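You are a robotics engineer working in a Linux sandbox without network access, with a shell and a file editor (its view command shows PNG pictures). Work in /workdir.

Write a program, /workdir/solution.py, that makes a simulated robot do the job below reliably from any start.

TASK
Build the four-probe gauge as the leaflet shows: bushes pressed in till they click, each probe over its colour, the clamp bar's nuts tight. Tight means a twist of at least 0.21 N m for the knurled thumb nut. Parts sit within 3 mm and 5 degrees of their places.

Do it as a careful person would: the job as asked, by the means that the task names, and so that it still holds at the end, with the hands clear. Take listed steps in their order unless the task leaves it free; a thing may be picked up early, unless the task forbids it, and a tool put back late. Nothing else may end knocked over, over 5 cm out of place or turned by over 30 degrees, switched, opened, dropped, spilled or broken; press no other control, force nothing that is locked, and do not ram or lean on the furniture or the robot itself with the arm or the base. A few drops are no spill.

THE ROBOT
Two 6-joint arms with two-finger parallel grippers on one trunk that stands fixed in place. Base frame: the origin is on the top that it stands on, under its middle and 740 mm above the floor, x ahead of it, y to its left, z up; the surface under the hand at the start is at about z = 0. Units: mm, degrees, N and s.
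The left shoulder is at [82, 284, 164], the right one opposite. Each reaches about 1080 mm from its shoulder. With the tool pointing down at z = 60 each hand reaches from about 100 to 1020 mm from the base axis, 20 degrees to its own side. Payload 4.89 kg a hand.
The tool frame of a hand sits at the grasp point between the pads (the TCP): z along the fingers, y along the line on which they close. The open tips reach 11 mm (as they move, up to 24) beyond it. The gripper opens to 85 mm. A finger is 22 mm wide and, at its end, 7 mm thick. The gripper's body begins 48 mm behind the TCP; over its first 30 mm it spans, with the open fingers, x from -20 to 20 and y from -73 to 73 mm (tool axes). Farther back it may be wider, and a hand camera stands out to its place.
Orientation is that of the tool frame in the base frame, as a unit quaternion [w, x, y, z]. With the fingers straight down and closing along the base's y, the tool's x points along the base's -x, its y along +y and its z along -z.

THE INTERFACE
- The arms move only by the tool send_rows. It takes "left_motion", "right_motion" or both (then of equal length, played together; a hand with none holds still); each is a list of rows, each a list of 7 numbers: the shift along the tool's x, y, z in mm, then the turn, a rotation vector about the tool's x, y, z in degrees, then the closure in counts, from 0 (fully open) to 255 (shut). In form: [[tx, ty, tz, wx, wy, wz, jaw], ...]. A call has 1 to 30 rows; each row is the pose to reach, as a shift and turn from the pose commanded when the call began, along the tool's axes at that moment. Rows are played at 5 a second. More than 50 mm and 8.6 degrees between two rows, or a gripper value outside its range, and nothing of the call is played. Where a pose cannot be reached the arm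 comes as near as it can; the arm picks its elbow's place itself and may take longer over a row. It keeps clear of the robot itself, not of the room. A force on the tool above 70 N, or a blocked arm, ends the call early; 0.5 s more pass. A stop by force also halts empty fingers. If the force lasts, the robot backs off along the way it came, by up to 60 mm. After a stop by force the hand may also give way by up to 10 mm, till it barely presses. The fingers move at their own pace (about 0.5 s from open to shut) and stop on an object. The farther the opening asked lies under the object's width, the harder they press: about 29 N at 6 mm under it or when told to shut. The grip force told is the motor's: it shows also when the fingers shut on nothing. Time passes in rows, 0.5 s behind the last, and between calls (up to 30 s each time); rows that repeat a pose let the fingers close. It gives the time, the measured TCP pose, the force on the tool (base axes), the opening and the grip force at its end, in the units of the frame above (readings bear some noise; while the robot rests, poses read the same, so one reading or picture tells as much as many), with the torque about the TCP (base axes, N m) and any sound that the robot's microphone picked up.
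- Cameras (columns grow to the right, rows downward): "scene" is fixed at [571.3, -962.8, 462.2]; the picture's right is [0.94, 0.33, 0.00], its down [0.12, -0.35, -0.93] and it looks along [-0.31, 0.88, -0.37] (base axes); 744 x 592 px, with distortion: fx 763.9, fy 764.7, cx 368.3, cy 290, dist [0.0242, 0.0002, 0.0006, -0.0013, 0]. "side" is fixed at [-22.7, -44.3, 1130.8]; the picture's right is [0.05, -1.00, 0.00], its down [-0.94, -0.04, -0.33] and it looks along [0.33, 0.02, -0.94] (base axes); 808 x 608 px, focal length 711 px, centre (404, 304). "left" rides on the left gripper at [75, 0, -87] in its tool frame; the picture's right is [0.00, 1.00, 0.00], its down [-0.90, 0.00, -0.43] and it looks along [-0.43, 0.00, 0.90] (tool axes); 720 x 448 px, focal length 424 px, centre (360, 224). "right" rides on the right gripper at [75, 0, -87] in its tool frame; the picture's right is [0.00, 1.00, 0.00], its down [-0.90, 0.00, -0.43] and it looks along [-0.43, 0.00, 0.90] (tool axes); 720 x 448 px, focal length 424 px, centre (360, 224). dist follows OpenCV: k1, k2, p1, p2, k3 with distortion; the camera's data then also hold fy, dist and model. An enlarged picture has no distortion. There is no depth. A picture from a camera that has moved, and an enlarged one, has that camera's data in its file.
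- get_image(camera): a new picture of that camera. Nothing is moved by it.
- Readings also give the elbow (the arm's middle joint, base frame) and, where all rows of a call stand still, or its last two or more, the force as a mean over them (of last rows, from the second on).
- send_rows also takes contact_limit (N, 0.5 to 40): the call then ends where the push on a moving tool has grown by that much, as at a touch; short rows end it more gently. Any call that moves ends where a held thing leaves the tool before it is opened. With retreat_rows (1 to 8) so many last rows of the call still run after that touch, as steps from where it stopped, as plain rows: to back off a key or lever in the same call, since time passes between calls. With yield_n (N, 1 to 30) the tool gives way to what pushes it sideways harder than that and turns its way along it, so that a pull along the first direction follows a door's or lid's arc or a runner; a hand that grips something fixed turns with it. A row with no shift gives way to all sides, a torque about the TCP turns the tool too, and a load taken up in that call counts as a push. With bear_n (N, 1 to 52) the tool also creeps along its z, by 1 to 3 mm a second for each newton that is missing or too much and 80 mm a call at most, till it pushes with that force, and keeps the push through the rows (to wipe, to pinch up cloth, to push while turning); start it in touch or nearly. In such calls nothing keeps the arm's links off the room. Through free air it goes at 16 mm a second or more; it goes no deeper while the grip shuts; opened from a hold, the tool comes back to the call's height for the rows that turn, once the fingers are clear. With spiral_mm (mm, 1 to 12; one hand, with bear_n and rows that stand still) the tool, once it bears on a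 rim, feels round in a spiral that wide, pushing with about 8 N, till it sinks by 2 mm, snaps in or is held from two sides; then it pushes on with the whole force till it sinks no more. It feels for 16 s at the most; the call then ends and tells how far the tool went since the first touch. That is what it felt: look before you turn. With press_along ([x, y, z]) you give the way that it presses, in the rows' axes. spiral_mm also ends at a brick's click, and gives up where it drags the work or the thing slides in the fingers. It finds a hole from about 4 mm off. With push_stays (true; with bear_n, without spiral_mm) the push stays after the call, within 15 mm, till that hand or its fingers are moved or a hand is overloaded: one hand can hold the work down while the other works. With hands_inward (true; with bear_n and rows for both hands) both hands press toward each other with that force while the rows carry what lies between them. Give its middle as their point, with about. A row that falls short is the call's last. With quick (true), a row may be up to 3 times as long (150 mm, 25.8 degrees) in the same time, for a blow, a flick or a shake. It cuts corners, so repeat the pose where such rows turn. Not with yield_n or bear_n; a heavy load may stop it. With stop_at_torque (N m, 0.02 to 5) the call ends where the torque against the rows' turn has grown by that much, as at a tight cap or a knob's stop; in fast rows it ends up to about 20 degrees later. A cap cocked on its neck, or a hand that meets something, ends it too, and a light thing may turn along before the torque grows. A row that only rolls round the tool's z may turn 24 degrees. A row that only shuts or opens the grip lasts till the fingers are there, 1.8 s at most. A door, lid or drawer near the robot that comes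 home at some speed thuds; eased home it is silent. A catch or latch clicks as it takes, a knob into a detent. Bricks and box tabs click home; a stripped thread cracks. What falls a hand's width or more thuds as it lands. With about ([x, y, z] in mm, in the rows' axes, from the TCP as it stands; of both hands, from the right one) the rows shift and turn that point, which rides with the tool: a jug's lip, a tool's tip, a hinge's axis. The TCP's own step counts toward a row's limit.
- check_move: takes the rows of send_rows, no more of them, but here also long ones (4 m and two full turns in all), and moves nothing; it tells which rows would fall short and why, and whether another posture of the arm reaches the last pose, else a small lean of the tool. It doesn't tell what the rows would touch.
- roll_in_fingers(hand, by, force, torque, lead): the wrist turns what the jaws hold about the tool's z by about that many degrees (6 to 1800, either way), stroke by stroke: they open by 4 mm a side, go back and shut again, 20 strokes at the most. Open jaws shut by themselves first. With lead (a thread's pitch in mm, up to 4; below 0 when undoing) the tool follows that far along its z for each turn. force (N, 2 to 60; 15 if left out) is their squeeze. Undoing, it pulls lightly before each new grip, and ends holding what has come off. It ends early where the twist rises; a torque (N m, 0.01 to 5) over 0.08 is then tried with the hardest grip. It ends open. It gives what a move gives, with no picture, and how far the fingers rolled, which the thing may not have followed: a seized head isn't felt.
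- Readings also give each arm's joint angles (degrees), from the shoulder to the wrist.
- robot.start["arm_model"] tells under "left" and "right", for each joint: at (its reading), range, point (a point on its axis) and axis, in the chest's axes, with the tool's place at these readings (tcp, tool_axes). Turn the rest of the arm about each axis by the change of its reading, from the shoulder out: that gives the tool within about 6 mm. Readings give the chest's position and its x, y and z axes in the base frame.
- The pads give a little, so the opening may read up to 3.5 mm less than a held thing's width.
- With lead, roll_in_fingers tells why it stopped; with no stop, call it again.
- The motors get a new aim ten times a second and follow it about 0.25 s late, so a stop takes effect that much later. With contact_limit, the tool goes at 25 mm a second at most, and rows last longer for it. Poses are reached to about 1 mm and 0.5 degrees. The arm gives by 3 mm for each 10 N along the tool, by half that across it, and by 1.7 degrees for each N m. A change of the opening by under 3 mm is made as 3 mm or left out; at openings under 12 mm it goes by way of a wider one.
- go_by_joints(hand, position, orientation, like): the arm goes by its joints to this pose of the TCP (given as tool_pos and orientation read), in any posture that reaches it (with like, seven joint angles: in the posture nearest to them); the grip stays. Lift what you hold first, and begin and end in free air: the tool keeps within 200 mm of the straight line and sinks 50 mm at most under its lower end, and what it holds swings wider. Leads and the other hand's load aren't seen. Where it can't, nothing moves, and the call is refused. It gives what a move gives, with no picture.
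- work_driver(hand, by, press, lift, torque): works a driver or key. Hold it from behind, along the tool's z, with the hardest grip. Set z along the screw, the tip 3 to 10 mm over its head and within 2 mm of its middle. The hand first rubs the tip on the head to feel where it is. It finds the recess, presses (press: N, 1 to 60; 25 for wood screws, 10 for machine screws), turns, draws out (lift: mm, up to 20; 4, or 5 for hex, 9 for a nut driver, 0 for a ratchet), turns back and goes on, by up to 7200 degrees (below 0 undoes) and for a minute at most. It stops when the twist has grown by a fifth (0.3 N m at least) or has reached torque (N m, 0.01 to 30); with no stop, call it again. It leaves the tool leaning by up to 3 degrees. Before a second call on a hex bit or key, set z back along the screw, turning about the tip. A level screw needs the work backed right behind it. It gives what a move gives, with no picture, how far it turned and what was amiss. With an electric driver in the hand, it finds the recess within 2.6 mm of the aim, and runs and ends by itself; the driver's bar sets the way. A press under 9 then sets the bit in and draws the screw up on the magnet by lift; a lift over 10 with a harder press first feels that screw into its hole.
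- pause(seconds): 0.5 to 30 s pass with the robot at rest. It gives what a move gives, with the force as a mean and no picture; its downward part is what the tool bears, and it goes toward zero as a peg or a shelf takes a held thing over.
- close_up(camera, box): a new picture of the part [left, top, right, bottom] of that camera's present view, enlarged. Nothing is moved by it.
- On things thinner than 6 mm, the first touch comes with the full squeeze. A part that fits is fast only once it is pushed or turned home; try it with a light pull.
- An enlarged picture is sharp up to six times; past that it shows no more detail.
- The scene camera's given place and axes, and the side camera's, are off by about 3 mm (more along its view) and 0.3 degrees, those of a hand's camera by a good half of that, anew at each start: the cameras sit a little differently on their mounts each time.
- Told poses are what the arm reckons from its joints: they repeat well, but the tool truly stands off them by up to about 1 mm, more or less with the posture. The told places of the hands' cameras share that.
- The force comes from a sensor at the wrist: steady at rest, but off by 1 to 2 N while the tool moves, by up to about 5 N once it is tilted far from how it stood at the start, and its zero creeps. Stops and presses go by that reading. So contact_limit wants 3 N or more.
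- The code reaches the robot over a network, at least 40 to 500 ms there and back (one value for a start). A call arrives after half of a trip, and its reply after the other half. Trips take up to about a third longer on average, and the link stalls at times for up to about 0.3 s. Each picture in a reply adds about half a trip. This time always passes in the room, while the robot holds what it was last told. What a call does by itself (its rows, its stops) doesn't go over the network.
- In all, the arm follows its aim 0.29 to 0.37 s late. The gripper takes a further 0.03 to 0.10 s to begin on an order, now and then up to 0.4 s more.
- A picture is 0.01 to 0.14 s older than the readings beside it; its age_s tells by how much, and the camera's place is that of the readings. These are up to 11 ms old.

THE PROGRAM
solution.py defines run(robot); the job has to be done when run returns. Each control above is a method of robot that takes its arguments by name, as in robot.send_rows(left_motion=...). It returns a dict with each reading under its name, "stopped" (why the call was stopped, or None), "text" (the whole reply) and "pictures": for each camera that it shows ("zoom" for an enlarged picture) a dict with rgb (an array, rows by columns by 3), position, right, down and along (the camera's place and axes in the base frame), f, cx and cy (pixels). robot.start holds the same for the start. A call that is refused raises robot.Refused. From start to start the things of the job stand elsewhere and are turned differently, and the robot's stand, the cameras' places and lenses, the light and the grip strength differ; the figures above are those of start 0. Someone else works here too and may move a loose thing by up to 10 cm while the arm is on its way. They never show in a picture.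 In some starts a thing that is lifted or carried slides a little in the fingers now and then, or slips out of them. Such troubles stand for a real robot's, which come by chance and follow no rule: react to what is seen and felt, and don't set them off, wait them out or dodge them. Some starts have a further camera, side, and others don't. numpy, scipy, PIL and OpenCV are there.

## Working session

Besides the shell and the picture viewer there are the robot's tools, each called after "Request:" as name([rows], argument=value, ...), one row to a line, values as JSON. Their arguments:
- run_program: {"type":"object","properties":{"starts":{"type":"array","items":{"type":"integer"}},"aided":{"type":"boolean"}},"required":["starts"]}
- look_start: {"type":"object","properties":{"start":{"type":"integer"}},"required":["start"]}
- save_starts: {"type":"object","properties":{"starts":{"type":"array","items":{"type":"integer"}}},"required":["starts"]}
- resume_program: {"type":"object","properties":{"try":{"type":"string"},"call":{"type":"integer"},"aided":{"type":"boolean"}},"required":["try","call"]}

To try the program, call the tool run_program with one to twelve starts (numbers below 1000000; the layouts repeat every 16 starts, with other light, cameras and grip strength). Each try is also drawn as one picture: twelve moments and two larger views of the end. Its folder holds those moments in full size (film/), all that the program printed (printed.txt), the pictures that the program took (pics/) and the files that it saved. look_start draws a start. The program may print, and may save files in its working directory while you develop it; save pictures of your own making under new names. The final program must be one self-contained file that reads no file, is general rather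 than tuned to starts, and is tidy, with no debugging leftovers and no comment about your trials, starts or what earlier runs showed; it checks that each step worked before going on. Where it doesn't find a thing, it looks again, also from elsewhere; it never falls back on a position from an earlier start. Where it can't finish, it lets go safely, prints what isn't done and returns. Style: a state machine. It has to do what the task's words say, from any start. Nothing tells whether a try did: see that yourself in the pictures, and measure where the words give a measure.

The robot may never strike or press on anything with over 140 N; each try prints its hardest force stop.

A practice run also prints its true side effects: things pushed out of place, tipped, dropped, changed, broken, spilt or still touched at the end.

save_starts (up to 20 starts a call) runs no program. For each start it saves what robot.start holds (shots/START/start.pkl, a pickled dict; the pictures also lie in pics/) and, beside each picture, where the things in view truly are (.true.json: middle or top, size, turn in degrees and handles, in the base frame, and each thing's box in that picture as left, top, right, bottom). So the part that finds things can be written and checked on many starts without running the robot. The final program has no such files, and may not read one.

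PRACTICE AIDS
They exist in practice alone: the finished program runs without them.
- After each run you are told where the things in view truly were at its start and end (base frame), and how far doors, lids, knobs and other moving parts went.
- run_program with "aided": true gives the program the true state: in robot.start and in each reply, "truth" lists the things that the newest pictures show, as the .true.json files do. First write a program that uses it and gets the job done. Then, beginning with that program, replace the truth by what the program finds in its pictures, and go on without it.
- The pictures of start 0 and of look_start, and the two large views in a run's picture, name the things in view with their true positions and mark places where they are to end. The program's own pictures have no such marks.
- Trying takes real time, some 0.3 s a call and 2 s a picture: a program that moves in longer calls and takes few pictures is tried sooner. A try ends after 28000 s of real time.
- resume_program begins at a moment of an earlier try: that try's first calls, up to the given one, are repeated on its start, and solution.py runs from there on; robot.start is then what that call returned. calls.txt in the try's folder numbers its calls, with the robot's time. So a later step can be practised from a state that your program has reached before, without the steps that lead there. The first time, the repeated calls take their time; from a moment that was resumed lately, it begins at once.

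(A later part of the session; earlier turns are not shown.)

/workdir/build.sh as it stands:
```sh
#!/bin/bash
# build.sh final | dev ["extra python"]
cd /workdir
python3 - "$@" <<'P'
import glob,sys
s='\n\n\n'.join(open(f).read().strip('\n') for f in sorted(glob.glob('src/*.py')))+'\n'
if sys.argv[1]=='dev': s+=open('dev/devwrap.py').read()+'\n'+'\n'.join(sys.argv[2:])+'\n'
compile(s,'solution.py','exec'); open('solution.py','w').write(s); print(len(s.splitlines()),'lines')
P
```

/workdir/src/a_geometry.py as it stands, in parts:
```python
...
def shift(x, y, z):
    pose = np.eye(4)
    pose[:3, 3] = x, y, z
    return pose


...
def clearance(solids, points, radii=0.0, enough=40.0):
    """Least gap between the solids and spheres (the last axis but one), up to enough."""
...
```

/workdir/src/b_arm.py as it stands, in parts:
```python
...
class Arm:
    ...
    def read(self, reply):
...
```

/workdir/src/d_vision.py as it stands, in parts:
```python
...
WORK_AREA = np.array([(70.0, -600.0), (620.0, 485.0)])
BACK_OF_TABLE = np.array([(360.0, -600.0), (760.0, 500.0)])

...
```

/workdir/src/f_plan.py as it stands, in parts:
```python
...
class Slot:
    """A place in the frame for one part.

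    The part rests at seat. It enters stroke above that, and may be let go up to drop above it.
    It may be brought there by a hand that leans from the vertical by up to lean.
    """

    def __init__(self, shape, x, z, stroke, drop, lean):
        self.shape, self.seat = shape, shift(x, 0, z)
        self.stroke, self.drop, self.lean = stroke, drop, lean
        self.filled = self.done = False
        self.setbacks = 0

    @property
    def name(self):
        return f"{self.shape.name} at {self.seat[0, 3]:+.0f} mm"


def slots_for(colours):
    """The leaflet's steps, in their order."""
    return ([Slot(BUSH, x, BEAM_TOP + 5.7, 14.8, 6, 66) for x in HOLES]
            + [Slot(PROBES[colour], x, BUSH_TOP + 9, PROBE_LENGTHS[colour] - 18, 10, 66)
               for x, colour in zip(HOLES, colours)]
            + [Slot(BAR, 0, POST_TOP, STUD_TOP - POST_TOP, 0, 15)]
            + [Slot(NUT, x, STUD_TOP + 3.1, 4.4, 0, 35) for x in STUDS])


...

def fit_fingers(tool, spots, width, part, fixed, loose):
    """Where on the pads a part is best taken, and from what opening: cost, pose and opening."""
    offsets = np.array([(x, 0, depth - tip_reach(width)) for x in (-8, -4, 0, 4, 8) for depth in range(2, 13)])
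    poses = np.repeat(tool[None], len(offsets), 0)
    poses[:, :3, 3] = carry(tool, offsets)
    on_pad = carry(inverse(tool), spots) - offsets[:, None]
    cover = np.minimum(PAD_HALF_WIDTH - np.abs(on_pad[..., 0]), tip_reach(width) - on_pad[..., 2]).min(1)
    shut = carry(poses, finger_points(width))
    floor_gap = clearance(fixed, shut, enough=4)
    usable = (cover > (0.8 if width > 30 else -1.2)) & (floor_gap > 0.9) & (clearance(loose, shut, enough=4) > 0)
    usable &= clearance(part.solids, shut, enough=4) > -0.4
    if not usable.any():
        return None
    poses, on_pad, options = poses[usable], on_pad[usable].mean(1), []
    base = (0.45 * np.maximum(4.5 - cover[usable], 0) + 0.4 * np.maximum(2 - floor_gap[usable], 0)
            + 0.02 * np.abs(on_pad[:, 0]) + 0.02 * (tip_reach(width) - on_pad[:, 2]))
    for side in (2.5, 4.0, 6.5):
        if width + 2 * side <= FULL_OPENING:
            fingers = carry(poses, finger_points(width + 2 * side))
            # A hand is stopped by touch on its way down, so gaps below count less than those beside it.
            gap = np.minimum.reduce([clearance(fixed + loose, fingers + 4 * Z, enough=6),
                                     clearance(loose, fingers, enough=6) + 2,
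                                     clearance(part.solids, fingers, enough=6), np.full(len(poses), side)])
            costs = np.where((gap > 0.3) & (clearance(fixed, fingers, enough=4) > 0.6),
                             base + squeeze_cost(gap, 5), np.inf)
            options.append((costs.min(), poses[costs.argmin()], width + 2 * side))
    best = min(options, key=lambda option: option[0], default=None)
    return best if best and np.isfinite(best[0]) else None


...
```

```bash
cd /workdir; cat dev/devwrap.py dev/lib.py dev/t4.py dev/t7.py dev/t8.py dev/mont.py; ls runs | tail -30
```

```text
# ================= development wrapper =================
import pickle, time, os, sys
np.set_printoptions(precision=2, suppress=True, linewidth=200)
DEV = dict(calls=[], t0=time.time(), states=0, truth=[], fits=0)
LOG = open('log.txt', 'w', buffering=1)
def log(*a): print(f"[{len(DEV['calls'])+DEV.get('base',0):4d} {time.time()-DEV['t0']:5.0f}s]", *a, file=LOG)
def _named():
    d = {n: globals()[n] for n in ('BUSH', 'NUT', 'BAR', 'FRAME', 'BUSH_BOARD', 'BAR_BOARD', 'LEAFLET')}
    d.update({'P' + c: p for c, p in PROBES.items()})
    d.update({n: globals()[n] for n in ('Job', 'Body', 'Bench', 'Planner', 'Arm', 'Slot', 'Thing', 'View', 'Solid', 'State')})
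    return d
class _P(pickle.Pickler):
    def persistent_id(self, o):
        if isinstance(o, Rec): return 'robot'
        if isinstance(o, (Shape, type)):
            for n, v in _named().items():
                if v is o: return n
class _U(pickle.Unpickler):
    def persistent_load(self, n): return self.robot if n == 'robot' else _named()[n]
def _vget(self):
    d = dict(self.__dict__); d['maps'] = {}; d['rgb'] = d['rgb'].astype(np.float16); return d
def _vset(self, d): self.__dict__.update(d); self.rgb = self.rgb.astype(np.float32)
View.__getstate__, View.__setstate__ = _vget, _vset
def load_job(f, robot):
    u = _U(open(f, 'rb')); u.robot = robot; return u.load()
class Rec:
    def __init__(self, robot): self.r, self.start, self.Refused = robot, robot.start, robot.Refused
    def __getattr__(self, name):
        def f(**kw):
            r = getattr(self.r, name)(**kw)
            keep = {k: v for k, v in r.items() if k != 'pictures'}
            keep['pictures'] = {c: dict(p, rgb=cv2.imencode('.png', np.ascontiguousarray(p['rgb']))[1]) for c, p in (r.get('pictures') or {}).items()}
            DEV['calls'].append(name)
            with open('calls.pkl', 'ab') as o: pickle.dump((name, kw, keep), o)
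            if r.get('truth') and r.get('pictures'): DEV['truth'] = r['truth']
            if name not in ('get_image', 'close_up'):
                h = kw.get('hand') or ('left' if 'left_motion' in kw else 'right')
                o = {k: v for k, v in kw.items() if not k.endswith('motion')}
                if o or r['stopped'] or r.get('heard') or VERBOSE:
                    log('   ', name, h, o, r[h + '_tool_pos'], 'F', r[h + '_wrist_force'], 'gap', r[h + '_finger_gap'], r[h + '_finger_force'], 'STOP ' + r['stopped'][:150] if r['stopped'] else '', 'HEARD ' + str(r.get('heard')) if r.get('heard') else '')
                if name == 'roll_in_fingers': log('      ', r['text'][:330].replace('\n', ' '))
            for k in r:
                if 'leant' in k and k not in DEV: DEV[k] = 1; log('!!!', k)
            return r
        return f
VERBOSE = False
NAMES = {'bush': 'brass guide bush', 'nut': 'knurled thumb nut', 'clamp bar': 'red clamp bar', 'frame': 'gauge frame', 'bar board': 'clamp bar board'}
def vs_truth(th):
    sh = th.shape; c = carry(th.pose, (sh.skin.min(0) + sh.skin.max(0)) / 2); name = NAMES.get(sh.name, sh.name.replace('probe', 'gauge probe'))
    t = min([t for t in DEV['truth'] if t['name'] == name], key=lambda t: np.linalg.norm(c - t['centre']), default=None)
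    s = f"{sh.name} {th.at.round(1)} tilt {angle_between(th.axis, Z):.0f}"
    return s + (f" (err {(c - t['centre']).round(1)} true tilt {t['tilt']})" if t else '')
def _wrap(owner, name, after):
    f = getattr(owner, name)
    def g(*a, **k):
        t = time.time(); r = f(*a, **k); after(a, r, time.time() - t); return r
    setattr(owner, name, g)
_fit = fit
def fit(thing, views, solids, doubt, *a, **k):
    p = thing.pose; r = _fit(thing, views, solids, doubt, *a, **k)
    DEV['last'] = (thing, r)
    if sys._getframe(1).f_code.co_name in ('refit', 'pick', 'sits', 'calibrate'):
        log('      fit', sys._getframe(1).f_code.co_name, f'q {r:.2f} moved', (thing.at - p[:3, 3]).round(1), f'{gap_between(p, thing.pose)[1]:.1f}deg', vs_truth(thing))
    if sys._getframe(1).f_code.co_name == 'measure_load': DEV.setdefault('loadq', []).append(round(float(r), 2))
    return r
_fp = fit_part
def fit_part(*a):
    r = _fp(*a)
    if r[1] and r[0] > 0.25: log(f'      part {r[0]:.2f}', vs_truth(r[1]))
    return r
def _g(a, r, t):
    log(f'      grasp {t:.1f}s', r and f"{r.arm.name} cost {r.cost:.1f} direct {r.direct} w {r.width:.1f} open {r.opening:.1f} tilt {angle_between(r.pose[:3,2],-Z):.0f} lean {angle_between(r.load.axis,-Z):.0f} camside {r.load.axis[0]<0} at {r.load.at} tcp {r.pose[:3,3]}")
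_wrap(Planner, 'grasp', _g)
def _m(a, r, t):
    L = a[1].load; log('      load', L.at, 'axis', L.axis, f'lean {angle_between(L.axis,-Z):.1f}', DEV.pop('loadq', ''), vs_truth(L.moved(a[1].pose)))
_wrap(Job, 'measure_load', _m)
def _state(name):
    f = getattr(Job, name)
    def g(self):
        n = len(DEV['calls']) + DEV.get('base', 0)
        log('STATE', name, self.slot and self.slot.name)
        if name not in ('choose',) and not DEV.get('replay'):
            with open(f'state_{n:04d}_{name}.pkl', 'wb') as o: _P(o).dump(self)
        try: r = f(self)
        except Trouble as e: log('TROUBLE', e); raise
        if name == 'calibrate': log('mounts', [a.mount[:3, 3] for a in self.body.arms], [s.name for s in self.bench.slots[4:8]])
        if STOP and STOP(self, name, r): return None
        return r
    setattr(Job, name, g)
for _s in State: _state(_s.name.lower())
STOP = RESUME = None
def run(robot):
    rec = Rec(robot)
    pickle.dump({k: v for k, v in robot.start.items()}, open('start.pkl', 'wb'))
    if RESUME:
        job = load_job(RESUME, rec); n, name = os.path.basename(RESUME)[6:-4].split('_', 1); DEV['base'] = int(n)
        job.run(State[name.upper()])
    else:
        job = Job(rec); job.run()
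    print(f"calls {len(DEV['calls'])}, setbacks {job.setbacks}, real {time.time()-DEV['t0']:.0f}s")
import time,sys,os
exec(open('/workdir/dev/sv.py').read())
for f in sorted(glob.glob('/workdir/src/*.py')): exec(compile(open(f).read(),f,'exec'))
np.set_printoptions(precision=2,suppress=True,linewidth=180)
def survey_views(s):
    d=load_survey(s); st=pickle.load(open(f'/workdir/shots/{s}/start.pkl','rb')); arms={h:Arm(h,st) for h in('left','right')}; views=[]
    for v in d['views']:
        for a,q,p in zip(arms.values(),v['angles'],v['poses']): a.angles=q; a.pose=p
        a=arms[v['arm']]; o=arms['left' if a.name=='right' else 'right']; c=a.pose@a.mount
        views.append(View(v['pic'],a,[b.moved(a.pose) for b in hand_blinds(85)]+a.solids(a.angles)[:3]+o.solids(o.angles)+TRUNK,c[2,3]/-c[2,2]))
    for a in arms.values(): a.white=table_white([v for v in views if v.arm is a])
    return views,d['truth'],arms
def draw(view,things,solids=(),scale=1,im=None,col=(0,255,0)):
    if im is None: im=cv2.resize(view.rgb[:,:,::-1].clip(0,255).astype(np.uint8),None,fx=scale,fy=scale,interpolation=cv2.INTER_CUBIC)
    for t in things:
        for c,sp,tg in contours(view,t,[s for o in things if o is not t for s in o.solids]+list(solids)):
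            for u,v in (view.project(carry(t.pose,sp))[0]+.5)*scale-.5:
                cv2.circle(im,(int(u*16),int(v*16)),10,col if c else (255,0,255),-1,cv2.LINE_AA,4)
    return im
def yaw_of(T): return np.degrees(np.arctan2(T[1,0],T[0,0]))
NAMES={'bush':'brass guide bush','nut':'knurled thumb nut','clamp bar':'red clamp bar','frame':'gauge frame','bar board':'clamp bar board'}
def report(th,truth):
    sh=th.shape; c=carry(th.pose,(sh.skin.min(0)+sh.skin.max(0))/2); name=NAMES.get(sh.name,sh.name.replace('probe','gauge probe'))
    t=min([t for t in truth if t['name']==name],key=lambda t:np.linalg.norm(c-t['centre']),default=None)
    if t is None: return np.array([99,99,99.]),99
    tilt=angle_between(th.axis,Z); tt=t['tilt'] if sh is not NUT else min(t['tilt'],180-t['tilt'])
    return c-t['centre'],tilt-tt
exec(open('/workdir/dev/lib.py').read())
def fixtures(s):
    views,truth,arms=survey_views(s); f=f'/tmp/fix{s}.pkl'
    shapes=(FRAME,BAR,BUSH_BOARD,BAR_BOARD,LEAFLET)
    if os.path.exists(f):
        P,M=pickle.load(open(f,'rb')); things=[Thing(a,b) for a,b in zip(shapes,P)]
        for h in M: arms[h].mount=M[h]
    else:
        things=[]
        for shape in shapes:
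            th=find_fixture(shape,views,solids_of(things))
            if th is None: print('NOT FOUND',shape.name); th=Thing(shape,shift(2000,0,0))
            things.append(th)
        for a in arms.values():
            things[0].pose[2,3]=0
            fit(things[0],[v for v in views if v.arm is a],[],(5,5,.1,0,0,3),(6,3,1.5,1),0.35,(2,2,2.5,.2,.2,.2))
        for th in things: fit(th,views,solids_of(t for t in things if t is not th),ON_TABLE,(3,1.5),0.5)
        pickle.dump(([t.pose for t in things],{h:a.mount for h,a in arms.items()}),open(f,'wb'))
    return views,truth,arms,things
if __name__=='__main__':
  for s in map(int,sys.argv[1:]):
    views,truth,arms,things=fixtures(s); fx=solids_of(things); out=f'{s:2d} {read_patches(things[0],views,fx)} '; t0=time.time()
    log=[]; f0=globals().setdefault('_fp',fit_part)
    def fit_part(*a): r=f0(*a); log.append(r); return r
    parts=find_parts(list(PROBES.values())+[BUSH]*4+[NUT]*2,views,fx)
    last=None
    for q,th in log:
        if th is None: continue
        d,a=report(th,truth); d=np.linalg.norm(d); bad=(d>5 or abs(a)>12)
        if th.shape is not last: out+=f'|{th.shape.colour[:3]}'; last=th.shape
        if th in parts: out+=f' {q:.2f}'+(f'!({d:.0f},{a:.0f})' if bad else '')
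        elif q>0.3 or not bad: out+=f' [{q:.2f}{"" if bad else "*"}]'
    print(out.replace("'",''),'' if len(parts)==10 else 'MISSING',f'{time.time()-t0:.0f}s',flush=True)
    cv2.imwrite(f'v/s{s}.png',grid([draw(v,parts,fx)[::-1,::-1] for v in views[0:2]+views[4:6]+views[6:8]+views[10:12]],2,1))
__name__='x'
exec(open('/workdir/dev/t4.py').read())
class Fake:
    def __init__(s,st): s.start=st
for s in map(int,sys.argv[1:]):
    views,truth,arms,things=fixtures(s); job=Job(Fake(pickle.load(open(f'shots/{s}/start.pkl','rb')))); b=job.bench
    for a in job.body.arms: a.pose=a.commanded=job.body.parking(a); a.angles=a.solve(a.pose)
    b.fixtures={t.shape:t for t in things if t.shape is not BAR}; b.slots=slots_for(list(PROBES))
    for t in b.fixtures.values(): t.pose[2,3]=0
    things[1].pose[2,3]=20
    b.loose=[things[1]]+find_parts(list(PROBES.values())+[BUSH]*4+[NUT]*2,views,solids_of(things))
    for a in job.body.arms:
        print(s,a.name,len(job.planner.viewpoints(a,carry(b.frame.pose,[(0,0,60)]),b.solids(),4,270)),end=' ')
    print()
    for slot in b.slots:
        part=next((p for p in b.loose if p.shape is slot.shape),None)
        if part:
            t0=time.time(); g=job.planner.grasp(part,[slot],0)
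            print(f'   {part.shape.name:12s} {part.at.round()} tilt {angle_between(part.axis,Z):3.0f} {time.time()-t0:.1f}s',g and f"{g.arm.name} cost {g.cost:.1f} direct {g.direct} w {g.width:.0f} open {g.opening:.0f} tilt {angle_between(g.pose[:3,2],-Z):.0f} lean {angle_between(g.load.axis,-Z):.0f} cam {g.load.axis[0]<0} {g.load.at}")
            b.loose.remove(part)
        slot.filled=slot.done=True
        if slot.shape is BUSH: slot.seat[2,3]=76.5
import sys; S=int(sys.argv[1]); sys.argv=sys.argv[:1]
exec(open('/workdir/dev/t7.py').read().split('for s in map')[0])
s=S
views,truth,arms,things=fixtures(s); job=Job(Fake(pickle.load(open(f'shots/{s}/start.pkl','rb')))); b=job.bench
for a in job.body.arms: a.pose=a.commanded=job.body.parking(a); a.angles=a.solve(a.pose)
b.fixtures={t.shape:t for t in things if t.shape is not BAR}; b.slots=slots_for(list(PROBES))
for t in b.fixtures.values(): t.pose[2,3]=0
arm=job.body.arms[0]
for az in (0,90,180,270):
  part=Thing(BUSH,pointing((300,330,11),heading(az,88)))
  for across,spots,width,awk in pinches(part):
    if awk or abs(across[2])>0.01: continue
    for pitch in (-50,-40,-30,30,40,50):
        tool=pointing(spots.mean(0),across[2]*across-Z,across)@turn(Y,pitch); lean=angle_between(tool[:3,2],-part.axis)
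        if lean>66: continue
        f=fit_fingers(tool,spots,width,part,[TABLE],[]); load=job.planner.as_held(part,f[1])
        pl=job.planner.placement(arm,load,width,b.slots[:1],b.solids())
        print(az,pitch,round(lean),round(f[0],2),load.at,'access',job.body.access(arm,f[1][None],f[2],[],load),pl and (round(pl.cost,2),pl.drop))
for s in range(16):
    v,t,a,th=fixtures(s); print(s,th[-1].at,round(yaw_of(th[-1].pose)),end=';')
import sys,cv2,numpy as np,os
def mont(files,out,cols=2,scale=1.0,rot=False):
    ims=[]
    for f in files:
        im=cv2.imread(f)
        if rot: im=im[::-1,::-1].copy()
        im=cv2.resize(im,None,fx=scale,fy=scale,interpolation=cv2.INTER_AREA)
        cv2.putText(im,os.path.basename(f)[:-4],(4,14),0,.5,(0,0,255),1); ims.append(im)
    H=max(i.shape[0] for i in ims);W=max(i.shape[1] for i in ims)
    rows=(len(ims)+cols-1)//cols
    M=np.zeros((rows*H,cols*W,3),np.uint8)
    for k,i in enumerate(ims): M[k//cols*H:k//cols*H+i.shape[0],k%cols*W:k%cols*W+i.shape[1]]=i
    cv2.imwrite(out,M)
if __name__=='__main__':
    mont(sys.argv[4:],sys.argv[1],int(sys.argv[2]),abs(float(sys.argv[3])),float(sys.argv[3])<0)
002_start0
003_start13
004_start9
005_start13
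006_start12
007_start12
008_start0
008_start1
008_start2
008_start3
009_start10
009_start11
009_start12
009_start13
009_start14
009_start15
009_start4
009_start5
009_start6
009_start7
009_start8
009_start9
```

View /workdir/start0/pics/000_scene.png

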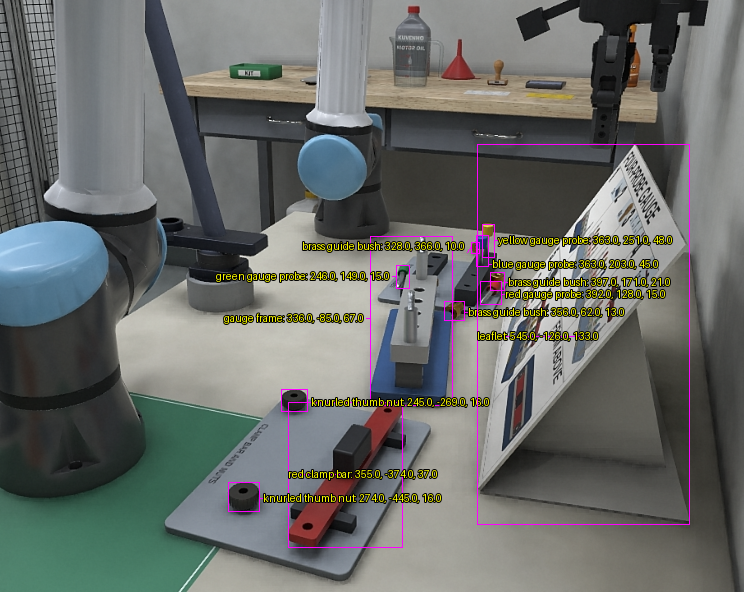

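```bash
cd /workdir; export OMP_NUM_THREADS=1 OPENBLAS_NUM_THREADS=1; ls /tmp/fix*.pkl | wc -l; python3 dev/t8.py 0
```

```text
16
0 30 58 0.2 [-4.    0.   17.89] access [16.] None
0 40 48 0.24 [-4.    0.   17.89] access [16.] None
0 50 38 0.29 [-4.    0.   17.89] access [16.] None
0 -50 38 0.29 [ 4.    0.   17.89] access [-inf] None
0 -40 48 0.24 [ 4.    0.   17.89] access [-inf] None
0 -30 58 0.2 [ 4.    0.   17.89] access [-inf] None
90 30 58 0.2 [-4.    0.   17.89] access [-inf] None
90 40 48 0.24 [-4.    0.   17.89] access [-11.11] None
90 50 38 0.29 [-4.    0.   17.89] access [-15.97] None
90 -50 38 0.29 [ 4.    0.   17.89] access [-15.99] None
90 -40 48 0.24 [ 4.    0.   17.89] access [-11.11] None
90 -30 58 0.2 [ 4.    0.   17.89] access [-inf] None
180 30 58 0.2 [-4.    0.   17.89] access [-inf] None
180 40 48 0.24 [-4.    0.   17.89] access [-inf] None
180 50 38 0.29 [-4.    0.   17.89] access [-inf] None
180 -50 38 0.29 [ 4.    0.   17.89] access [-inf] None
180 -40 48 0.24 [ 4.    0.   17.89] access [-inf] None
180 -30 58 0.2 [ 4.    0.   17.89] access [-inf] None
270 30 58 0.2 [-4.    0.   17.89] access [16.] None
270 40 48 0.24 [-4.    0.   17.89] access [16.] None
270 50 38 0.29 [-4.    0.   17.89] access [16.] None
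270 -50 38 0.29 [ 4.    0.   17.89] access [-4.43] None
270 -40 48 0.24 [ 4.    0.   17.89] access [16.] None
270 -30 58 0.2 [ 4.    0.   17.89] access [16.] None
0 [ 548.43 -125.01   -0.91] -83;1 [572.33 -64.69   3.56] -86;2 [558.6  -72.41   1.61] -95;3 [572.94 -69.77   1.55] -93;4 [747.81 275.71   0.35] -91;5 [527.18 -83.52   3.02] -88;6 [600.63  28.41   3.22] -85;7 [ 554.89 -185.15   -1.44] -85;8 [607.12 -73.52  -0.96] -94;9 [568.97 -91.05   0.28] -88;10 [ 573.56 -108.67    3.48] -94;11 [540.32 -99.85   0.78] -88;12 [528.92 -65.07   0.1 ] -90;13 [586.43  -2.14   1.45] -90;14 [ 564.11 -140.34    1.87] -96;15 [ 562.34 -147.24    0.89] -86;
```

```bash
cd /workdir; export OMP_NUM_THREADS=1 OPENBLAS_NUM_THREADS=1
python3 - <<'P'
import re
f='src/f_plan.py'; s=open(f).read()
s=s.replace('''    It may be brought there by a hand that leans from the vertical by up to lean.
    """

    def __init__(self, shape, x, z, stroke, drop, lean):
        self.shape, self.seat = shape, shift(x, 0, z)
        self.stroke, self.drop, self.lean = stroke, drop, lean''','''    The hand that brings it may lean by up to lean and reach below its origin by up to overhang.
    """

    def __init__(self, shape, x, z, stroke, drop, lean, overhang):
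        self.shape, self.seat = shape, shift(x, 0, z)
        self.stroke, self.drop, self.lean, self.overhang = stroke, drop, lean, overhang''')
s=s.replace("14.8, 6, 66)","14.8, 8, 66, 12)").replace("- 18, 10, 66)","- 18, 10, 66, 17)").replace("POST_TOP, 0, 15)]","POST_TOP, 0, 15, np.inf)]").replace("4.4, 0, 35)","4.4, 0, 35, 15)")
s=s.replace('''def fit_fingers(tool, spots, width, part, fixed, loose):''','''def fit_fingers(tool, spots, width, part, fixed, loose, overhang):''')
s=s.replace("for x in (-8, -4, 0, 4, 8) for depth in range(2, 13)","for x in (-8, -5, -2, 0, 2, 5, 8) for depth in range(2, 13)")
s=s.replace('''    usable &= clearance(part.solids, shut, enough=4) > -0.4
''','''    spare = overhang + ((shut - part.at) @ part.axis).min(1)
    usable &= (clearance(part.solids, shut, enough=4) > -0.4) & (spare > 0)
''')
s=s.replace('''            + 0.02 * np.abs(on_pad[:, 0]) +''','''            + 0.15 * np.maximum(4 - spare[usable], 0) + 0.02 * np.abs(on_pad[:, 0]) +''')
s=s.replace("fit_fingers(tool, spots, width, part, fixed, loose)\n            if not","fit_fingers(tool, spots, width, part, fixed, loose, slots[0].overhang if direct else np.inf)\n            if not")
open(f,'w').write(s)
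f='src/d_vision.py'; s=open(f).read()
s=s.replace("(760.0, 500.0)","(670.0, 500.0)")
open(f,'w').write(s)
P
rm /tmp/fix4.pkl; (python3 dev/t7.py 0 1 2 3 > /tmp/a.txt 2>&1 &  python3 dev/t7.py 4 5 6 7 > /tmp/b.txt 2>&1; wait); cat /tmp/a.txt /tmp/b.txt
```

```text
0 left 4 0 right 4 
   bush         [327. 360.  14.] tilt  75 0.3s left cost 2.6 direct True w 22 open 35 tilt 20 lean 55 cam True [ 5.    0.   18.89]
   bush         [304. 116.  27.] tilt   6 1.9s left cost 0.5 direct True w 22 open 35 tilt 12 lean 9 cam True [ 5.    0.   16.89]
   bush         [354.  56.   8.] tilt  98 1.1s left cost 6.5 direct False w 22 open 30 tilt 10 lean 108 cam True [ 2.    0.   18.89]
   bush         [397. 174.  29.] tilt   2 2.0s left cost 3.0 direct True w 22 open 35 tilt 20 lean 22 cam True [-8.   -0.   21.89]
   red probe    [395. 153.  19.] tilt  78 0.9s None
   yellow probe [363. 253.  79.] tilt   3 2.5s left cost 0.2 direct True w 18 open 31 tilt 0 lean 3 cam False [-0.05  0.   17.07]
   green probe  [242. 176.  18.] tilt  87 2.6s left cost 7.2 direct False w 69 open 82 tilt 0 lean 87 cam True [  2.   -24.97   7.92]
   blue probe   [363. 205.  74.] tilt   3 2.5s left cost 0.2 direct True w 18 open 31 tilt 0 lean 3 cam True [ 0.04 -0.   17.07]
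   clamp bar    [ 355. -376.   20.] tilt   0 0.1s right cost 0.1 direct True w 50 open 63 tilt 0 lean 0 cam False [ 0.    0.   36.62]
   nut          [ 245. -271.   17.] tilt   1 1.1s right cost 1.2 direct True w 28 open 41 tilt 10 lean 9 cam False [-5.   0.  17.5]
   nut          [ 274. -447.   15.] tilt   3 0.6s right cost 1.7 direct True w 28 open 41 tilt 10 lean 13 cam True [ 8.  -0.  18.5]
1 left 4 1 right 4 
   bush         [454.  39.  10.] tilt  76 0.6s None
   bush         [326. 239.  29.] tilt   1 0.8s left cost 0.3 direct True w 22 open 35 tilt 10 lean 9 cam True [ 2.   -0.   16.89]
   bush         [257.  78.  29.] tilt   1 2.2s left cost 0.1 direct True w 22 open 35 tilt 1 lean 0 cam False [ 0.    0.   16.89]
   bush         [240. 261.  29.] tilt  15 0.8s left cost 0.4 direct True w 22 open 35 tilt 10 lean 5 cam True [-5.    0.   16.89]
   red probe    [399. 205.  19.] tilt  76 1.6s left cost 12.0 direct False w 18 open 23 tilt 30 lean 95 cam False [ 4.    0.   21.98]
   yellow probe [361. 249.  80.] tilt   1 2.5s left cost 0.2 direct True w 18 open 31 tilt 0 lean 1 cam False [-0.02  0.   17.07]
   green probe  [212. 147.  10.] tilt  97 1.0s left cost 6.4 direct False w 18 open 31 tilt 12 lean 97 cam False [-0.99 -0.   19.95]
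   blue probe   [362. 201.  72.] tilt   2 2.6s left cost 0.2 direct True w 18 open 31 tilt 0 lean 2 cam True [ 0.03  0.   17.07]
   clamp bar    [ 361. -397.   20.] tilt   0 0.1s right cost 0.1 direct True w 50 open 63 tilt 0 lean 0 cam False [ 0.    0.   36.62]
   nut          [ 232. -305.   12.] tilt  46 1.3s right cost 6.8 direct False w 28 open 41 tilt 13 lean 56 cam False [-5.  -0.  19.5]
   nut          [ 410. -426.   13.] tilt  50 0.2s right cost 1.1 direct True w 28 open 41 tilt 30 lean 20 cam True [-2.   0.  16.5]
2 left 4 2 right 4 
   bush         [421.  54.   9.] tilt  90 0.5s left cost 4.9 direct True w 22 open 35 tilt 30 lean 60 cam True [ 0.    0.   19.89]
   bush         [403. 147.  27.] tilt   1 2.0s left cost 0.1 direct True w 22 open 35 tilt 0 lean 1 cam False [-0.    0.   16.89]
   bush         [404. 241.  28.] tilt   1 1.2s left cost 0.1 direct True w 22 open 35 tilt 0 lean 1 cam False [ 0.    0.   16.89]
   bush         [324. 118.  27.] tilt   4 1.6s left cost 0.2 direct True w 22 open 35 tilt 2 lean 3 cam False [ 0.   -0.   16.89]
   red probe    [260. 328.   8.] tilt  89 0.7s left cost 5.1 direct False w 18 open 31 tilt 10 lean 99 cam False [-0.99  0.   18.91]
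   yellow probe [365. 252.  79.] tilt   2 3.1s left cost 0.2 direct True w 18 open 31 tilt 0 lean 2 cam False [-0.03  0.   17.07]
   green probe  [363. 347.   8.] tilt  80 0.4s left cost 2.7 direct True w 18 open 31 tilt 50 lean 30 cam True [-4.5   0.   18.93]
   blue probe   [365. 204.  72.] tilt   2 2.1s left cost 0.2 direct True w 18 open 31 tilt 0 lean 2 cam True [ 0.03  0.   17.07]
   clamp bar    [ 366. -372.   20.] tilt   0 0.1s right cost 0.1 direct True w 50 open 63 tilt 0 lean 0 cam False [ 0.    0.   36.62]
   nut          [ 401. -281.   14.] tilt   2 2.8s right cost 1.5 direct True w 28 open 41 tilt 2 lean 1 cam True [ 2.  -0.  18.5]
   nut          [ 263. -400.   14.] tilt   1 0.7s right cost 2.0 direct True w 28 open 41 tilt 10 lean 11 cam True [ 8.   0.  19.5]
3 left 4 3 right 4 
   bush         [411. 291.  20.] tilt   1 3.0s left cost 0.1 direct True w 22 open 35 tilt 0 lean 1 cam False [-0.    0.   16.89]
   bush         [294. 280.  28.] tilt   1 1.4s left cost 0.1 direct True w 22 open 35 tilt 1 lean 1 cam False [ 0.    0.   16.89]
   bush         [240.  87.  28.] tilt   1 1.6s left cost 0.2 direct True w 22 open 35 tilt 0 lean 1 cam False [ 2.    0.   16.89]
   bush         [334.   8.  -1.] tilt 175 7.2s left cost 9.0 direct False w 14 open 27 tilt 11 lean 168 cam False [-4.99  0.   31.84]
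   red probe    [262. 305.  10.] tilt  81 0.4s left cost 5.7 direct True w 18 open 26 tilt 23 lean 61 cam True [-4.12  0.   22.55]
   yellow probe [333. 262.  78.] tilt   1 3.2s left cost 0.2 direct True w 18 open 31 tilt 0 lean 1 cam True [ 0.01 -0.   17.07]
   green probe  [284. 152.  17.] tilt  87 2.0s left cost 7.7 direct False w 69 open 82 tilt 0 lean 87 cam True [ -5.   -24.96   8.68]
   blue probe   [334. 214.  72.] tilt   2 2.6s left cost 0.2 direct True w 18 open 31 tilt 0 lean 2 cam True [ 0.03  0.   17.07]
   clamp bar    [ 363. -399.   20.] tilt   0 0.0s right cost 0.1 direct True w 50 open 63 tilt 0 lean 0 cam False [ 0.    0.   36.62]
   nut          [ 262. -261.   15.] tilt   0 2.1s right cost 1.2 direct True w 28 open 41 tilt 0 lean 0 cam True [ 0.  -0.  17.5]
   nut          [ 268. -333.   16.] tilt   3 0.8s right cost 1.5 direct True w 28 open 41 tilt 10 lean 13 cam True [ 8.   0.  18.5]
NOT FOUND leaflet
4 left 4 4 right 4 
   bush         [268. 217.  34.] tilt   3 1.5s left cost 0.2 direct True w 22 open 35 tilt 2 lean 2 cam True [-0.    0.   16.89]
   bush         [262. 106.  23.] tilt   9 1.7s left cost 0.5 direct True w 22 open 35 tilt 9 lean 1 cam True [ 0.   -0.   16.89]
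   bush         [203. 250.  35.] tilt   4 1.0s left cost 0.2 direct True w 22 open 35 tilt 2 lean 3 cam True [ 0.    0.   16.89]
   bush         [171.  28.  -3.] tilt 176 2.6s left cost 8.5 direct False w 14 open 27 tilt 10 lean 167 cam False [ 1.18  0.   31.8 ]
   yellow probe [313. 255.  84.] tilt   1 2.3s left cost 0.2 direct True w 18 open 31 tilt 0 lean 1 cam True [ 0.02  0.   17.07]
   green probe  [248. 292.  24.] tilt  69 2.6s left cost 6.1 direct False w 18 open 31 tilt 15 lean 79 cam True [ 2.98  0.   19.26]
   blue probe   [313. 208.  78.] tilt   3 2.2s left cost 0.2 direct True w 18 open 31 tilt 0 lean 3 cam False [-0.05  0.   17.07]
   clamp bar    [ 306. -405.   20.] tilt   0 0.1s right cost 0.1 direct True w 50 open 63 tilt 0 lean 0 cam False [-0.    0.   36.62]
   nut          [ 349. -382.   14.] tilt   4 1.7s right cost 1.6 direct True w 28 open 41 tilt 0 lean 4 cam False [ 0.  -0.  18.5]
   nut          [ 172. -280.   10.] tilt  44 0.6s right cost 6.8 direct False w 28 open 41 tilt 22 lean 63 cam True [ 5.   0.  19.5]
5 left 4 5 right 4 
   bush         [360. 267.  32.] tilt   2 1.4s left cost 0.1 direct True w 22 open 35 tilt 0 lean 2 cam False [ 0.    0.   16.89]
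   bush         [272. 141.  30.] tilt   1 2.1s left cost 0.1 direct True w 22 open 35 tilt 0 lean 1 cam False [ 0.    0.   16.89]
   bush         [182. 140.  30.] tilt   1 3.4s left cost 0.1 direct True w 22 open 35 tilt 0 lean 1 cam True [ 0.    0.   16.89]
   bush         [187.  94.  30.] tilt   0 2.9s left cost 0.1 direct True w 22 open 35 tilt 0 lean 0 cam True [-0.    0.   16.89]
   red probe    [270. 236.  23.] tilt  74 0.5s None
   yellow probe [316. 255.  82.] tilt   1 2.5s left cost 0.2 direct True w 18 open 31 tilt 0 lean 1 cam False [-0.02 -0.   17.07]
   green probe  [348.  52.  10.] tilt  99 0.7s left cost 5.1 direct False w 18 open 31 tilt 0 lean 99 cam False [-0.99 -0.   18.92]
   blue probe   [316. 208.  75.] tilt   2 2.8s left cost 0.2 direct True w 18 open 31 tilt 0 lean 2 cam False [-0.03  0.   17.07]
   clamp bar    [ 306. -329.   20.] tilt   0 0.1s right cost 0.1 direct True w 50 open 63 tilt 0 lean 0 cam False [ 0.    0.   36.62]
   nut          [ 207. -331.   15.] tilt   3 0.5s right cost 1.9 direct True w 28 open 41 tilt 20 lean 17 cam True [ 8.   0.  18.5]
   nut          [ 358. -331.   11.] tilt  43 0.3s right cost 1.9 direct True w 28 open 41 tilt 20 lean 23 cam True [ 2.  -0.  18.5]
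6 left 4 6 right 4 
   bush         [359. 242.  30.] tilt   1 2.3s left cost 0.1 direct True w 22 open 35 tilt 0 lean 1 cam False [ 0.   -0.   16.89]
   bush         [443.  54.   7.] tilt  76 0.4s left cost 4.3 direct True w 22 open 30 tilt 20 lean 56 cam True [ 0.    0.   20.89]
   bush         [274. 386.   9.] tilt 178 2.4s left cost 6.9 direct False w 22 open 35 tilt 20 lean 159 cam False [ 8.    0.   20.89]
   bush         [287. 285.  31.] tilt   5 1.1s left cost 0.2 direct True w 22 open 35 tilt 0 lean 5 cam False [ 0.    0.   16.89]
   yellow probe [410. 304.  80.] tilt   2 3.3s left cost 0.2 direct True w 18 open 31 tilt 0 lean 2 cam True [ 0.04 -0.   17.07]
   green probe  [345. 126.  18.] tilt  86 1.3s left cost 6.4 direct False w 18 open 26 tilt 0 lean 86 cam False [-6.    0.   21.14]
   blue probe   [410. 257.  74.] tilt   1 2.5s left cost 0.2 direct True w 18 open 31 tilt 0 lean 1 cam False [-0.03 -0.   17.07]
   clamp bar    [ 413. -312.   20.] tilt   0 0.1s right cost 0.1 direct True w 50 open 63 tilt 0 lean 0 cam False [ 0.    0.   36.62]
   nut          [ 321. -212.   12.] tilt   1 2.1s right cost 2.4 direct True w 28 open 41 tilt 0 lean 1 cam True [ 0.  -0.  20.5]
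   nut          [ 267. -245.    5.] tilt  12 0.5s right cost 2.7 direct True w 28 open 41 tilt 10 lean 22 cam False [-8.   0.  20.5]
7 left 4 7 right 4 
   bush         [195. 170.  11.] tilt  76 0.4s left cost 4.1 direct True w 22 open 35 tilt 41 lean 36 cam True [-5.   -0.   20.89]
   bush         [403. 190.  28.] tilt   2 1.2s left cost 0.1 direct True w 22 open 35 tilt 1 lean 2 cam False [ 0.   -0.   16.89]
   bush         [304. 119.  27.] tilt   3 2.7s left cost 0.6 direct True w 22 open 35 tilt 11 lean 10 cam True [ 5.    0.   17.89]
   bush         [231. 292.  22.] tilt   1 0.8s left cost 0.3 direct True w 22 open 35 tilt 10 lean 9 cam True [ 2.    0.   16.89]
   red probe    [241. 146.  15.] tilt  90 2.3s left cost 7.1 direct False w 62 open 75 tilt 0 lean 90 cam False [  0.   -22.    13.06]
   yellow probe [363. 253.  80.] tilt   1 2.2s left cost 0.2 direct True w 18 open 31 tilt 0 lean 1 cam True [ 0.02  0.   17.07]
   green probe  [396.  53.   9.] tilt  95 0.6s left cost 5.8 direct False w 18 open 31 tilt 10 lean 105 cam True [ 0.97  0.   17.81]
   blue probe   [363. 204.  73.] tilt   2 1.9s left cost 0.2 direct True w 18 open 31 tilt 0 lean 2 cam False [-0.04 -0.   17.07]
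   clamp bar    [ 362. -362.   20.] tilt   0 0.1s right cost 0.1 direct True w 50 open 63 tilt 0 lean 0 cam False [ 0.    0.   36.62]
   nut          [ 319. -329.   15.] tilt   3 1.3s right cost 1.4 direct True w 28 open 41 tilt 0 lean 3 cam False [ 0.  -0.  18.5]
   nut          [ 285. -495.   12.] tilt  45 0.3s right cost 1.5 direct True w 28 open 41 tilt 30 lean 15 cam True [ 0.   0.  17.5]
```

```bash
cd /workdir; ./build.sh dev "STOP=lambda job,name,r: name=='press' or job.setbacks>1"
```

```text
1912 lines
```

Request:
run_program(starts=[0,1,2,4], aided=true)

```text
start 0: the program crashed; ended at 12 s after 5 calls; force stops 0; side effects: none; picture: runs/011_start0/film.png
truly, at the start (base frame, mm): gauge frame middle [336.0, -85.0, 67.0], turned 102.0 degrees; red gauge probe middle [392.0, 128.0, 15.0], turned 175.0 degrees; yellow gauge probe middle [363.0, 251.0, 48.0], turned -90.0 degrees; green gauge probe middle [246.0, 149.0, 15.0], turned -170.0 degrees; blue gauge probe middle [363.0, 203.0, 45.0], turned -90.0 degrees; red clamp bar middle [355.0, -374.0, 37.0], turned -92.0 degrees; brass guide bush middle [328.0, 366.0, 10.0], turned 13.0 degrees; brass guide bush middle [305.0, 114.0, 21.0], turned -112.0 degrees; brass guide bush middle [397.0, 171.0, 21.0], turned 178.0 degrees; brass guide bush middle [356.0, 62.0, 13.0], turned 140.0 degrees; knurled thumb nut middle [274.0, -445.0, 16.0], turned 52.0 degrees; knurled thumb nut middle [245.0, -269.0, 16.0], turned 57.0 degrees; leaflet middle [545.0, -126.0, 133.0], turned -83.0 degrees
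truly, at the end (base frame, mm): gauge frame middle [336.0, -85.0, 67.0], turned 102.0 degrees; red gauge probe middle [392.0, 128.0, 15.0], turned 175.0 degrees; yellow gauge probe middle [363.0, 251.0, 48.0], turned -90.0 degrees; green gauge probe middle [246.0, 149.0, 15.0], turned -170.0 degrees; blue gauge probe middle [363.0, 203.0, 45.0], turned -90.0 degrees; red clamp bar middle [355.0, -374.0, 37.0], turned -92.0 degrees; brass guide bush middle [328.0, 366.0, 10.0], turned 13.0 degrees; brass guide bush middle [305.0, 114.0, 21.0], turned -112.0 degrees; brass guide bush middle [397.0, 171.0, 21.0], turned 178.0 degrees; brass guide bush middle [356.0, 62.0, 13.0], turned 140.0 degrees; knurled thumb nut middle [274.0, -445.0, 16.0], turned 52.0 degrees; knurled thumb nut middle [245.0, -269.0, 16.0], turned 57.0 degrees; clamp bar board middle [310.0, -373.0, 10.0], turned -92.0 degrees; leaflet middle [545.0, -126.0, 133.0], turned -83.0 degrees; white wiping cloth middle [254.0, -773.0, 18.0], its own corners [[295.0, -857.0, 1.0], [218.0, -820.0, 1.0], [207.0, -773.0, 1.0], [290.0, -643.0, 1.0]], 30% lying open
Traceback (most recent call last):
  File "solution.py", line 1909, in run
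    job = Job(rec); job.run()
                    ~~~~~~~^^
  File "solution.py", line 1422, in run
    state = getattr(self, state.name.lower())()
  File "solution.py", line 1894, in g
    try: r = f(self)
             ~^^^^^^
  File "solution.py", line 1521, in survey
    self.views.append(body.look(arm))
                      ~~~~~~~~~^^^^^
  File "solution.py", line 1084, in look
    picture = self.call("get_image", camera=arm.name)["pictures"][arm.name]
              ~~~~~~~~~^^^^^^^^^^^^^^^^^^^^^^^^^^^^^^
  File "solution.py", line 986, in call
    arm.read(reply)
    ~~~~~~~~^^^^^^^
  File "solution.py", line 284, in read
    w, x, y, z = reply[self.name + "_orientation"]
                 ~~~~~^^^^^^^^^^^^^^^^^^^^^^^^^^^^
KeyError: 'left_orientation'

start 1: the program crashed; ended at 12 s after 5 calls; force stops 0; side effects: none; picture: runs/011_start1/film.png
truly, at the start (base frame, mm): gauge frame middle [293.0, -88.0, 67.0], turned -112.0 degrees; red gauge probe middle [405.0, 229.0, 15.0], turned -11.0 degrees; yellow gauge probe middle [363.0, 251.0, 48.0], turned -90.0 degrees; green gauge probe middle [229.0, 131.0, 12.0], turned -122.0 degrees; blue gauge probe middle [363.0, 203.0, 45.0], turned -90.0 degrees; red clamp bar middle [360.0, -396.0, 37.0], turned -99.0 degrees; brass guide bush middle [241.0, 263.0, 21.0], turned 111.0 degrees; brass guide bush middle [327.0, 241.0, 21.0], turned -18.0 degrees; brass guide bush middle [455.0, 34.0, 10.0], turned -168.0 degrees; brass guide bush middle [258.0, 80.0, 21.0], turned -38.0 degrees; knurled thumb nut middle [231.0, -303.0, 12.0], turned 168.0 degrees; knurled thumb nut middle [409.0, -424.0, 12.0], turned 42.0 degrees; leaflet middle [570.0, -63.0, 133.0], turned -86.0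 degrees; bush board middle [318.0, 179.0, 17.0], turned -90.0 degrees
truly, at the end (base frame, mm): gauge frame middle [293.0, -88.0, 67.0], turned -112.0 degrees; red gauge probe middle [405.0, 229.0, 15.0], turned -11.0 degrees; yellow gauge probe middle [363.0, 251.0, 48.0], turned -90.0 degrees; green gauge probe middle [229.0, 131.0, 12.0], turned -122.0 degrees; blue gauge probe middle [363.0, 203.0, 45.0], turned -90.0 degrees; red clamp bar middle [360.0, -396.0, 37.0], turned -99.0 degrees; brass guide bush middle [241.0, 263.0, 21.0], turned 111.0 degrees; brass guide bush middle [327.0, 241.0, 21.0], turned -18.0 degrees; brass guide bush middle [455.0, 34.0, 10.0], turned -168.0 degrees; brass guide bush middle [258.0, 80.0, 21.0], turned -38.0 degrees; knurled thumb nut middle [231.0, -303.0, 12.0], turned 168.0 degrees; knurled thumb nut middle [409.0, -424.0, 12.0], turned 42.0 degrees; clamp bar board middle [316.0, -389.0, 10.0], turned -99.0 degrees; white wiping cloth middle [254.0, -773.0, 18.0], its own corners [[295.0, -857.0, 1.0], [218.0, -820.0, 1.0], [207.0, -773.0, 1.0], [290.0, -643.0, 1.0]], 30% lying open; leaflet middle [570.0, -63.0, 133.0], turned -86.0 degrees
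Traceback (most recent call last):
  File "solution.py", line 1909, in run
    job = Job(rec); job.run()
                    ~~~~~~~^^
  File "solution.py", line 1422, in run
    state = getattr(self, state.name.lower())()
  File "solution.py", line 1894, in g
    try: r = f(self)
             ~^^^^^^
  File "solution.py", line 1521, in survey
    self.views.append(body.look(arm))
                      ~~~~~~~~~^^^^^
  File "solution.py", line 1084, in look
    picture = self.call("get_image", camera=arm.name)["pictures"][arm.name]
              ~~~~~~~~~^^^^^^^^^^^^^^^^^^^^^^^^^^^^^^
  File "solution.py", line 986, in call
    arm.read(reply)
    ~~~~~~~~^^^^^^^
  File "solution.py", line 284, in read
    w, x, y, z = reply[self.name + "_orientation"]
                 ~~~~~^^^^^^^^^^^^^^^^^^^^^^^^^^^^
KeyError: 'left_orientation'

start 2: the program crashed; ended at 11 s after 5 calls; force stops 0; side effects: none; picture: runs/011_start2/film.png
truly, at the start (base frame, mm): gauge frame middle [253.0, -75.0, 67.0], turned 98.0 degrees; red gauge probe middle [279.0, 321.0, 7.0], turned 81.0 degrees; yellow gauge probe middle [363.0, 251.0, 48.0], turned -90.0 degrees; green gauge probe middle [339.0, 333.0, 7.0], turned 123.0 degrees; blue gauge probe middle [363.0, 203.0, 45.0], turned -90.0 degrees; red clamp bar middle [366.0, -371.0, 37.0], turned -87.0 degrees; brass guide bush middle [402.0, 146.0, 21.0], turned -167.0 degrees; brass guide bush middle [402.0, 240.0, 21.0], turned -12.0 degrees; brass guide bush middle [419.0, 62.0, 11.0], turned -176.0 degrees; brass guide bush middle [323.0, 117.0, 21.0], turned -105.0 degrees; knurled thumb nut middle [400.0, -280.0, 16.0], turned 8.0 degrees; knurled thumb nut middle [263.0, -400.0, 16.0], turned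 -176.0 degrees; leaflet middle [555.0, -72.0, 133.0], turned -95.0 degrees; bush board middle [318.0, 179.0, 17.0], turned -90.0 degrees
truly, at the end (base frame, mm): gauge frame middle [253.0, -75.0, 67.0], turned 98.0 degrees; red gauge probe middle [279.0, 321.0, 7.0], turned 81.0 degrees; yellow gauge probe middle [363.0, 251.0, 48.0], turned -90.0 degrees; green gauge probe middle [339.0, 333.0, 7.0], turned 123.0 degrees; blue gauge probe middle [363.0, 203.0, 45.0], turned -90.0 degrees; red clamp bar middle [366.0, -371.0, 37.0], turned -87.0 degrees; brass guide bush middle [402.0, 146.0, 21.0], turned -167.0 degrees; brass guide bush middle [402.0, 240.0, 21.0], turned -12.0 degrees; brass guide bush middle [419.0, 62.0, 11.0], turned -176.0 degrees; brass guide bush middle [323.0, 117.0, 21.0], turned -105.0 degrees; knurled thumb nut middle [400.0, -280.0, 16.0], turned 8.0 degrees; knurled thumb nut middle [263.0, -400.0, 16.0], turned -176.0 degrees; clamp bar board middle [321.0, -374.0, 10.0], turned -87.0 degrees; white wiping cloth middle [254.0, -773.0, 18.0], its own corners [[295.0, -857.0, 1.0], [218.0, -820.0, 1.0], [207.0, -773.0, 1.0], [290.0, -643.0, 1.0]], 30% lying open; leaflet middle [555.0, -72.0, 133.0], turned -95.0 degrees
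Traceback (most recent call last):
  File "solution.py", line 1909, in run
    job = Job(rec); job.run()
                    ~~~~~~~^^
  File "solution.py", line 1422, in run
    state = getattr(self, state.name.lower())()
  File "solution.py", line 1894, in g
    try: r = f(self)
             ~^^^^^^
  File "solution.py", line 1521, in survey
    self.views.append(body.look(arm))
                      ~~~~~~~~~^^^^^
  File "solution.py", line 1084, in look
    picture = self.call("get_image", camera=arm.name)["pictures"][arm.name]
              ~~~~~~~~~^^^^^^^^^^^^^^^^^^^^^^^^^^^^^^
  File "solution.py", line 986, in call
    arm.read(reply)
    ~~~~~~~~^^^^^^^
  File "solution.py", line 284, in read
    w, x, y, z = reply[self.name + "_orientation"]
                 ~~~~~^^^^^^^^^^^^^^^^^^^^^^^^^^^^
KeyError: 'left_orientation'

start 4: the program crashed; ended at 11 s after 5 calls; force stops 0; side effects: none; picture: runs/011_start4/film.png
truly, at the start (base frame, mm): gauge frame middle [214.0, -84.0, 67.0], turned -26.0 degrees; red gauge probe middle [173.0, 200.0, 11.0], turned -27.0 degrees; yellow gauge probe middle [313.0, 251.0, 48.0], turned -90.0 degrees; green gauge probe middle [260.0, 265.0, 15.0], turned -147.0 degrees; blue gauge probe middle [313.0, 203.0, 45.0], turned -90.0 degrees; red clamp bar middle [304.0, -403.0, 37.0], turned -94.0 degrees; brass guide bush middle [201.0, 244.0, 21.0], turned 29.0 degrees; brass guide bush middle [267.0, 211.0, 21.0], turned -171.0 degrees; brass guide bush middle [172.0, 25.0, 13.0], turned 48.0 degrees; brass guide bush middle [260.0, 104.0, 21.0], turned -56.0 degrees; knurled thumb nut middle [170.0, -278.0, 12.0], turned 152.0 degrees; knurled thumb nut middle [347.0, -380.0, 16.0],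 turned -179.0 degrees; leaflet middle [503.0, -110.0, 133.0], turned -96.0 degrees; bush board middle [268.0, 179.0, 17.0], turned -90.0 degrees
truly, at the end (base frame, mm): gauge frame middle [214.0, -84.0, 67.0], turned -26.0 degrees; red gauge probe middle [173.0, 200.0, 11.0], turned -27.0 degrees; yellow gauge probe middle [313.0, 251.0, 48.0], turned -90.0 degrees; green gauge probe middle [260.0, 265.0, 15.0], turned -147.0 degrees; blue gauge probe middle [313.0, 203.0, 45.0], turned -90.0 degrees; red clamp bar middle [304.0, -403.0, 37.0], turned -94.0 degrees; brass guide bush middle [201.0, 244.0, 21.0], turned 29.0 degrees; brass guide bush middle [267.0, 211.0, 21.0], turned -171.0 degrees; brass guide bush middle [172.0, 25.0, 13.0], turned 48.0 degrees; brass guide bush middle [260.0, 104.0, 21.0], turned -56.0 degrees; knurled thumb nut middle [170.0, -278.0, 12.0], turned 152.0 degrees; knurled thumb nut middle [347.0, -380.0, 16.0], turned -179.0 degrees; clamp bar board middle [259.0, -400.0, 10.0], turned -94.0 degrees; leaflet middle [503.0, -110.0, 133.0], turned -96.0 degrees; white wiping cloth middle [204.0, -773.0, 18.0], its own corners [[245.0, -857.0, 1.0], [168.0, -820.0, 1.0], [157.0, -773.0, 1.0], [240.0, -643.0, 1.0]], 30% lying open
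Traceback (most recent call last):
  File "solution.py", line 1909, in run
    job = Job(rec); job.run()
                    ~~~~~~~^^
  File "solution.py", line 1422, in run
    state = getattr(self, state.name.lower())()
  File "solution.py", line 1894, in g
    try: r = f(self)
             ~^^^^^^
  File "solution.py", line 1521, in survey
    self.views.append(body.look(arm))
                      ~~~~~~~~~^^^^^
  File "solution.py", line 1084, in look
    picture = self.call("get_image", camera=arm.name)["pictures"][arm.name]
              ~~~~~~~~~^^^^^^^^^^^^^^^^^^^^^^^^^^^^^^
  File "solution.py", line 986, in call
    arm.read(reply)
    ~~~~~~~~^^^^^^^
  File "solution.py", line 284, in read
    w, x, y, z = reply[self.name + "_orientation"]
                 ~~~~~^^^^^^^^^^^^^^^^^^^^^^^^^^^^
KeyError: 'left_orientation'
```

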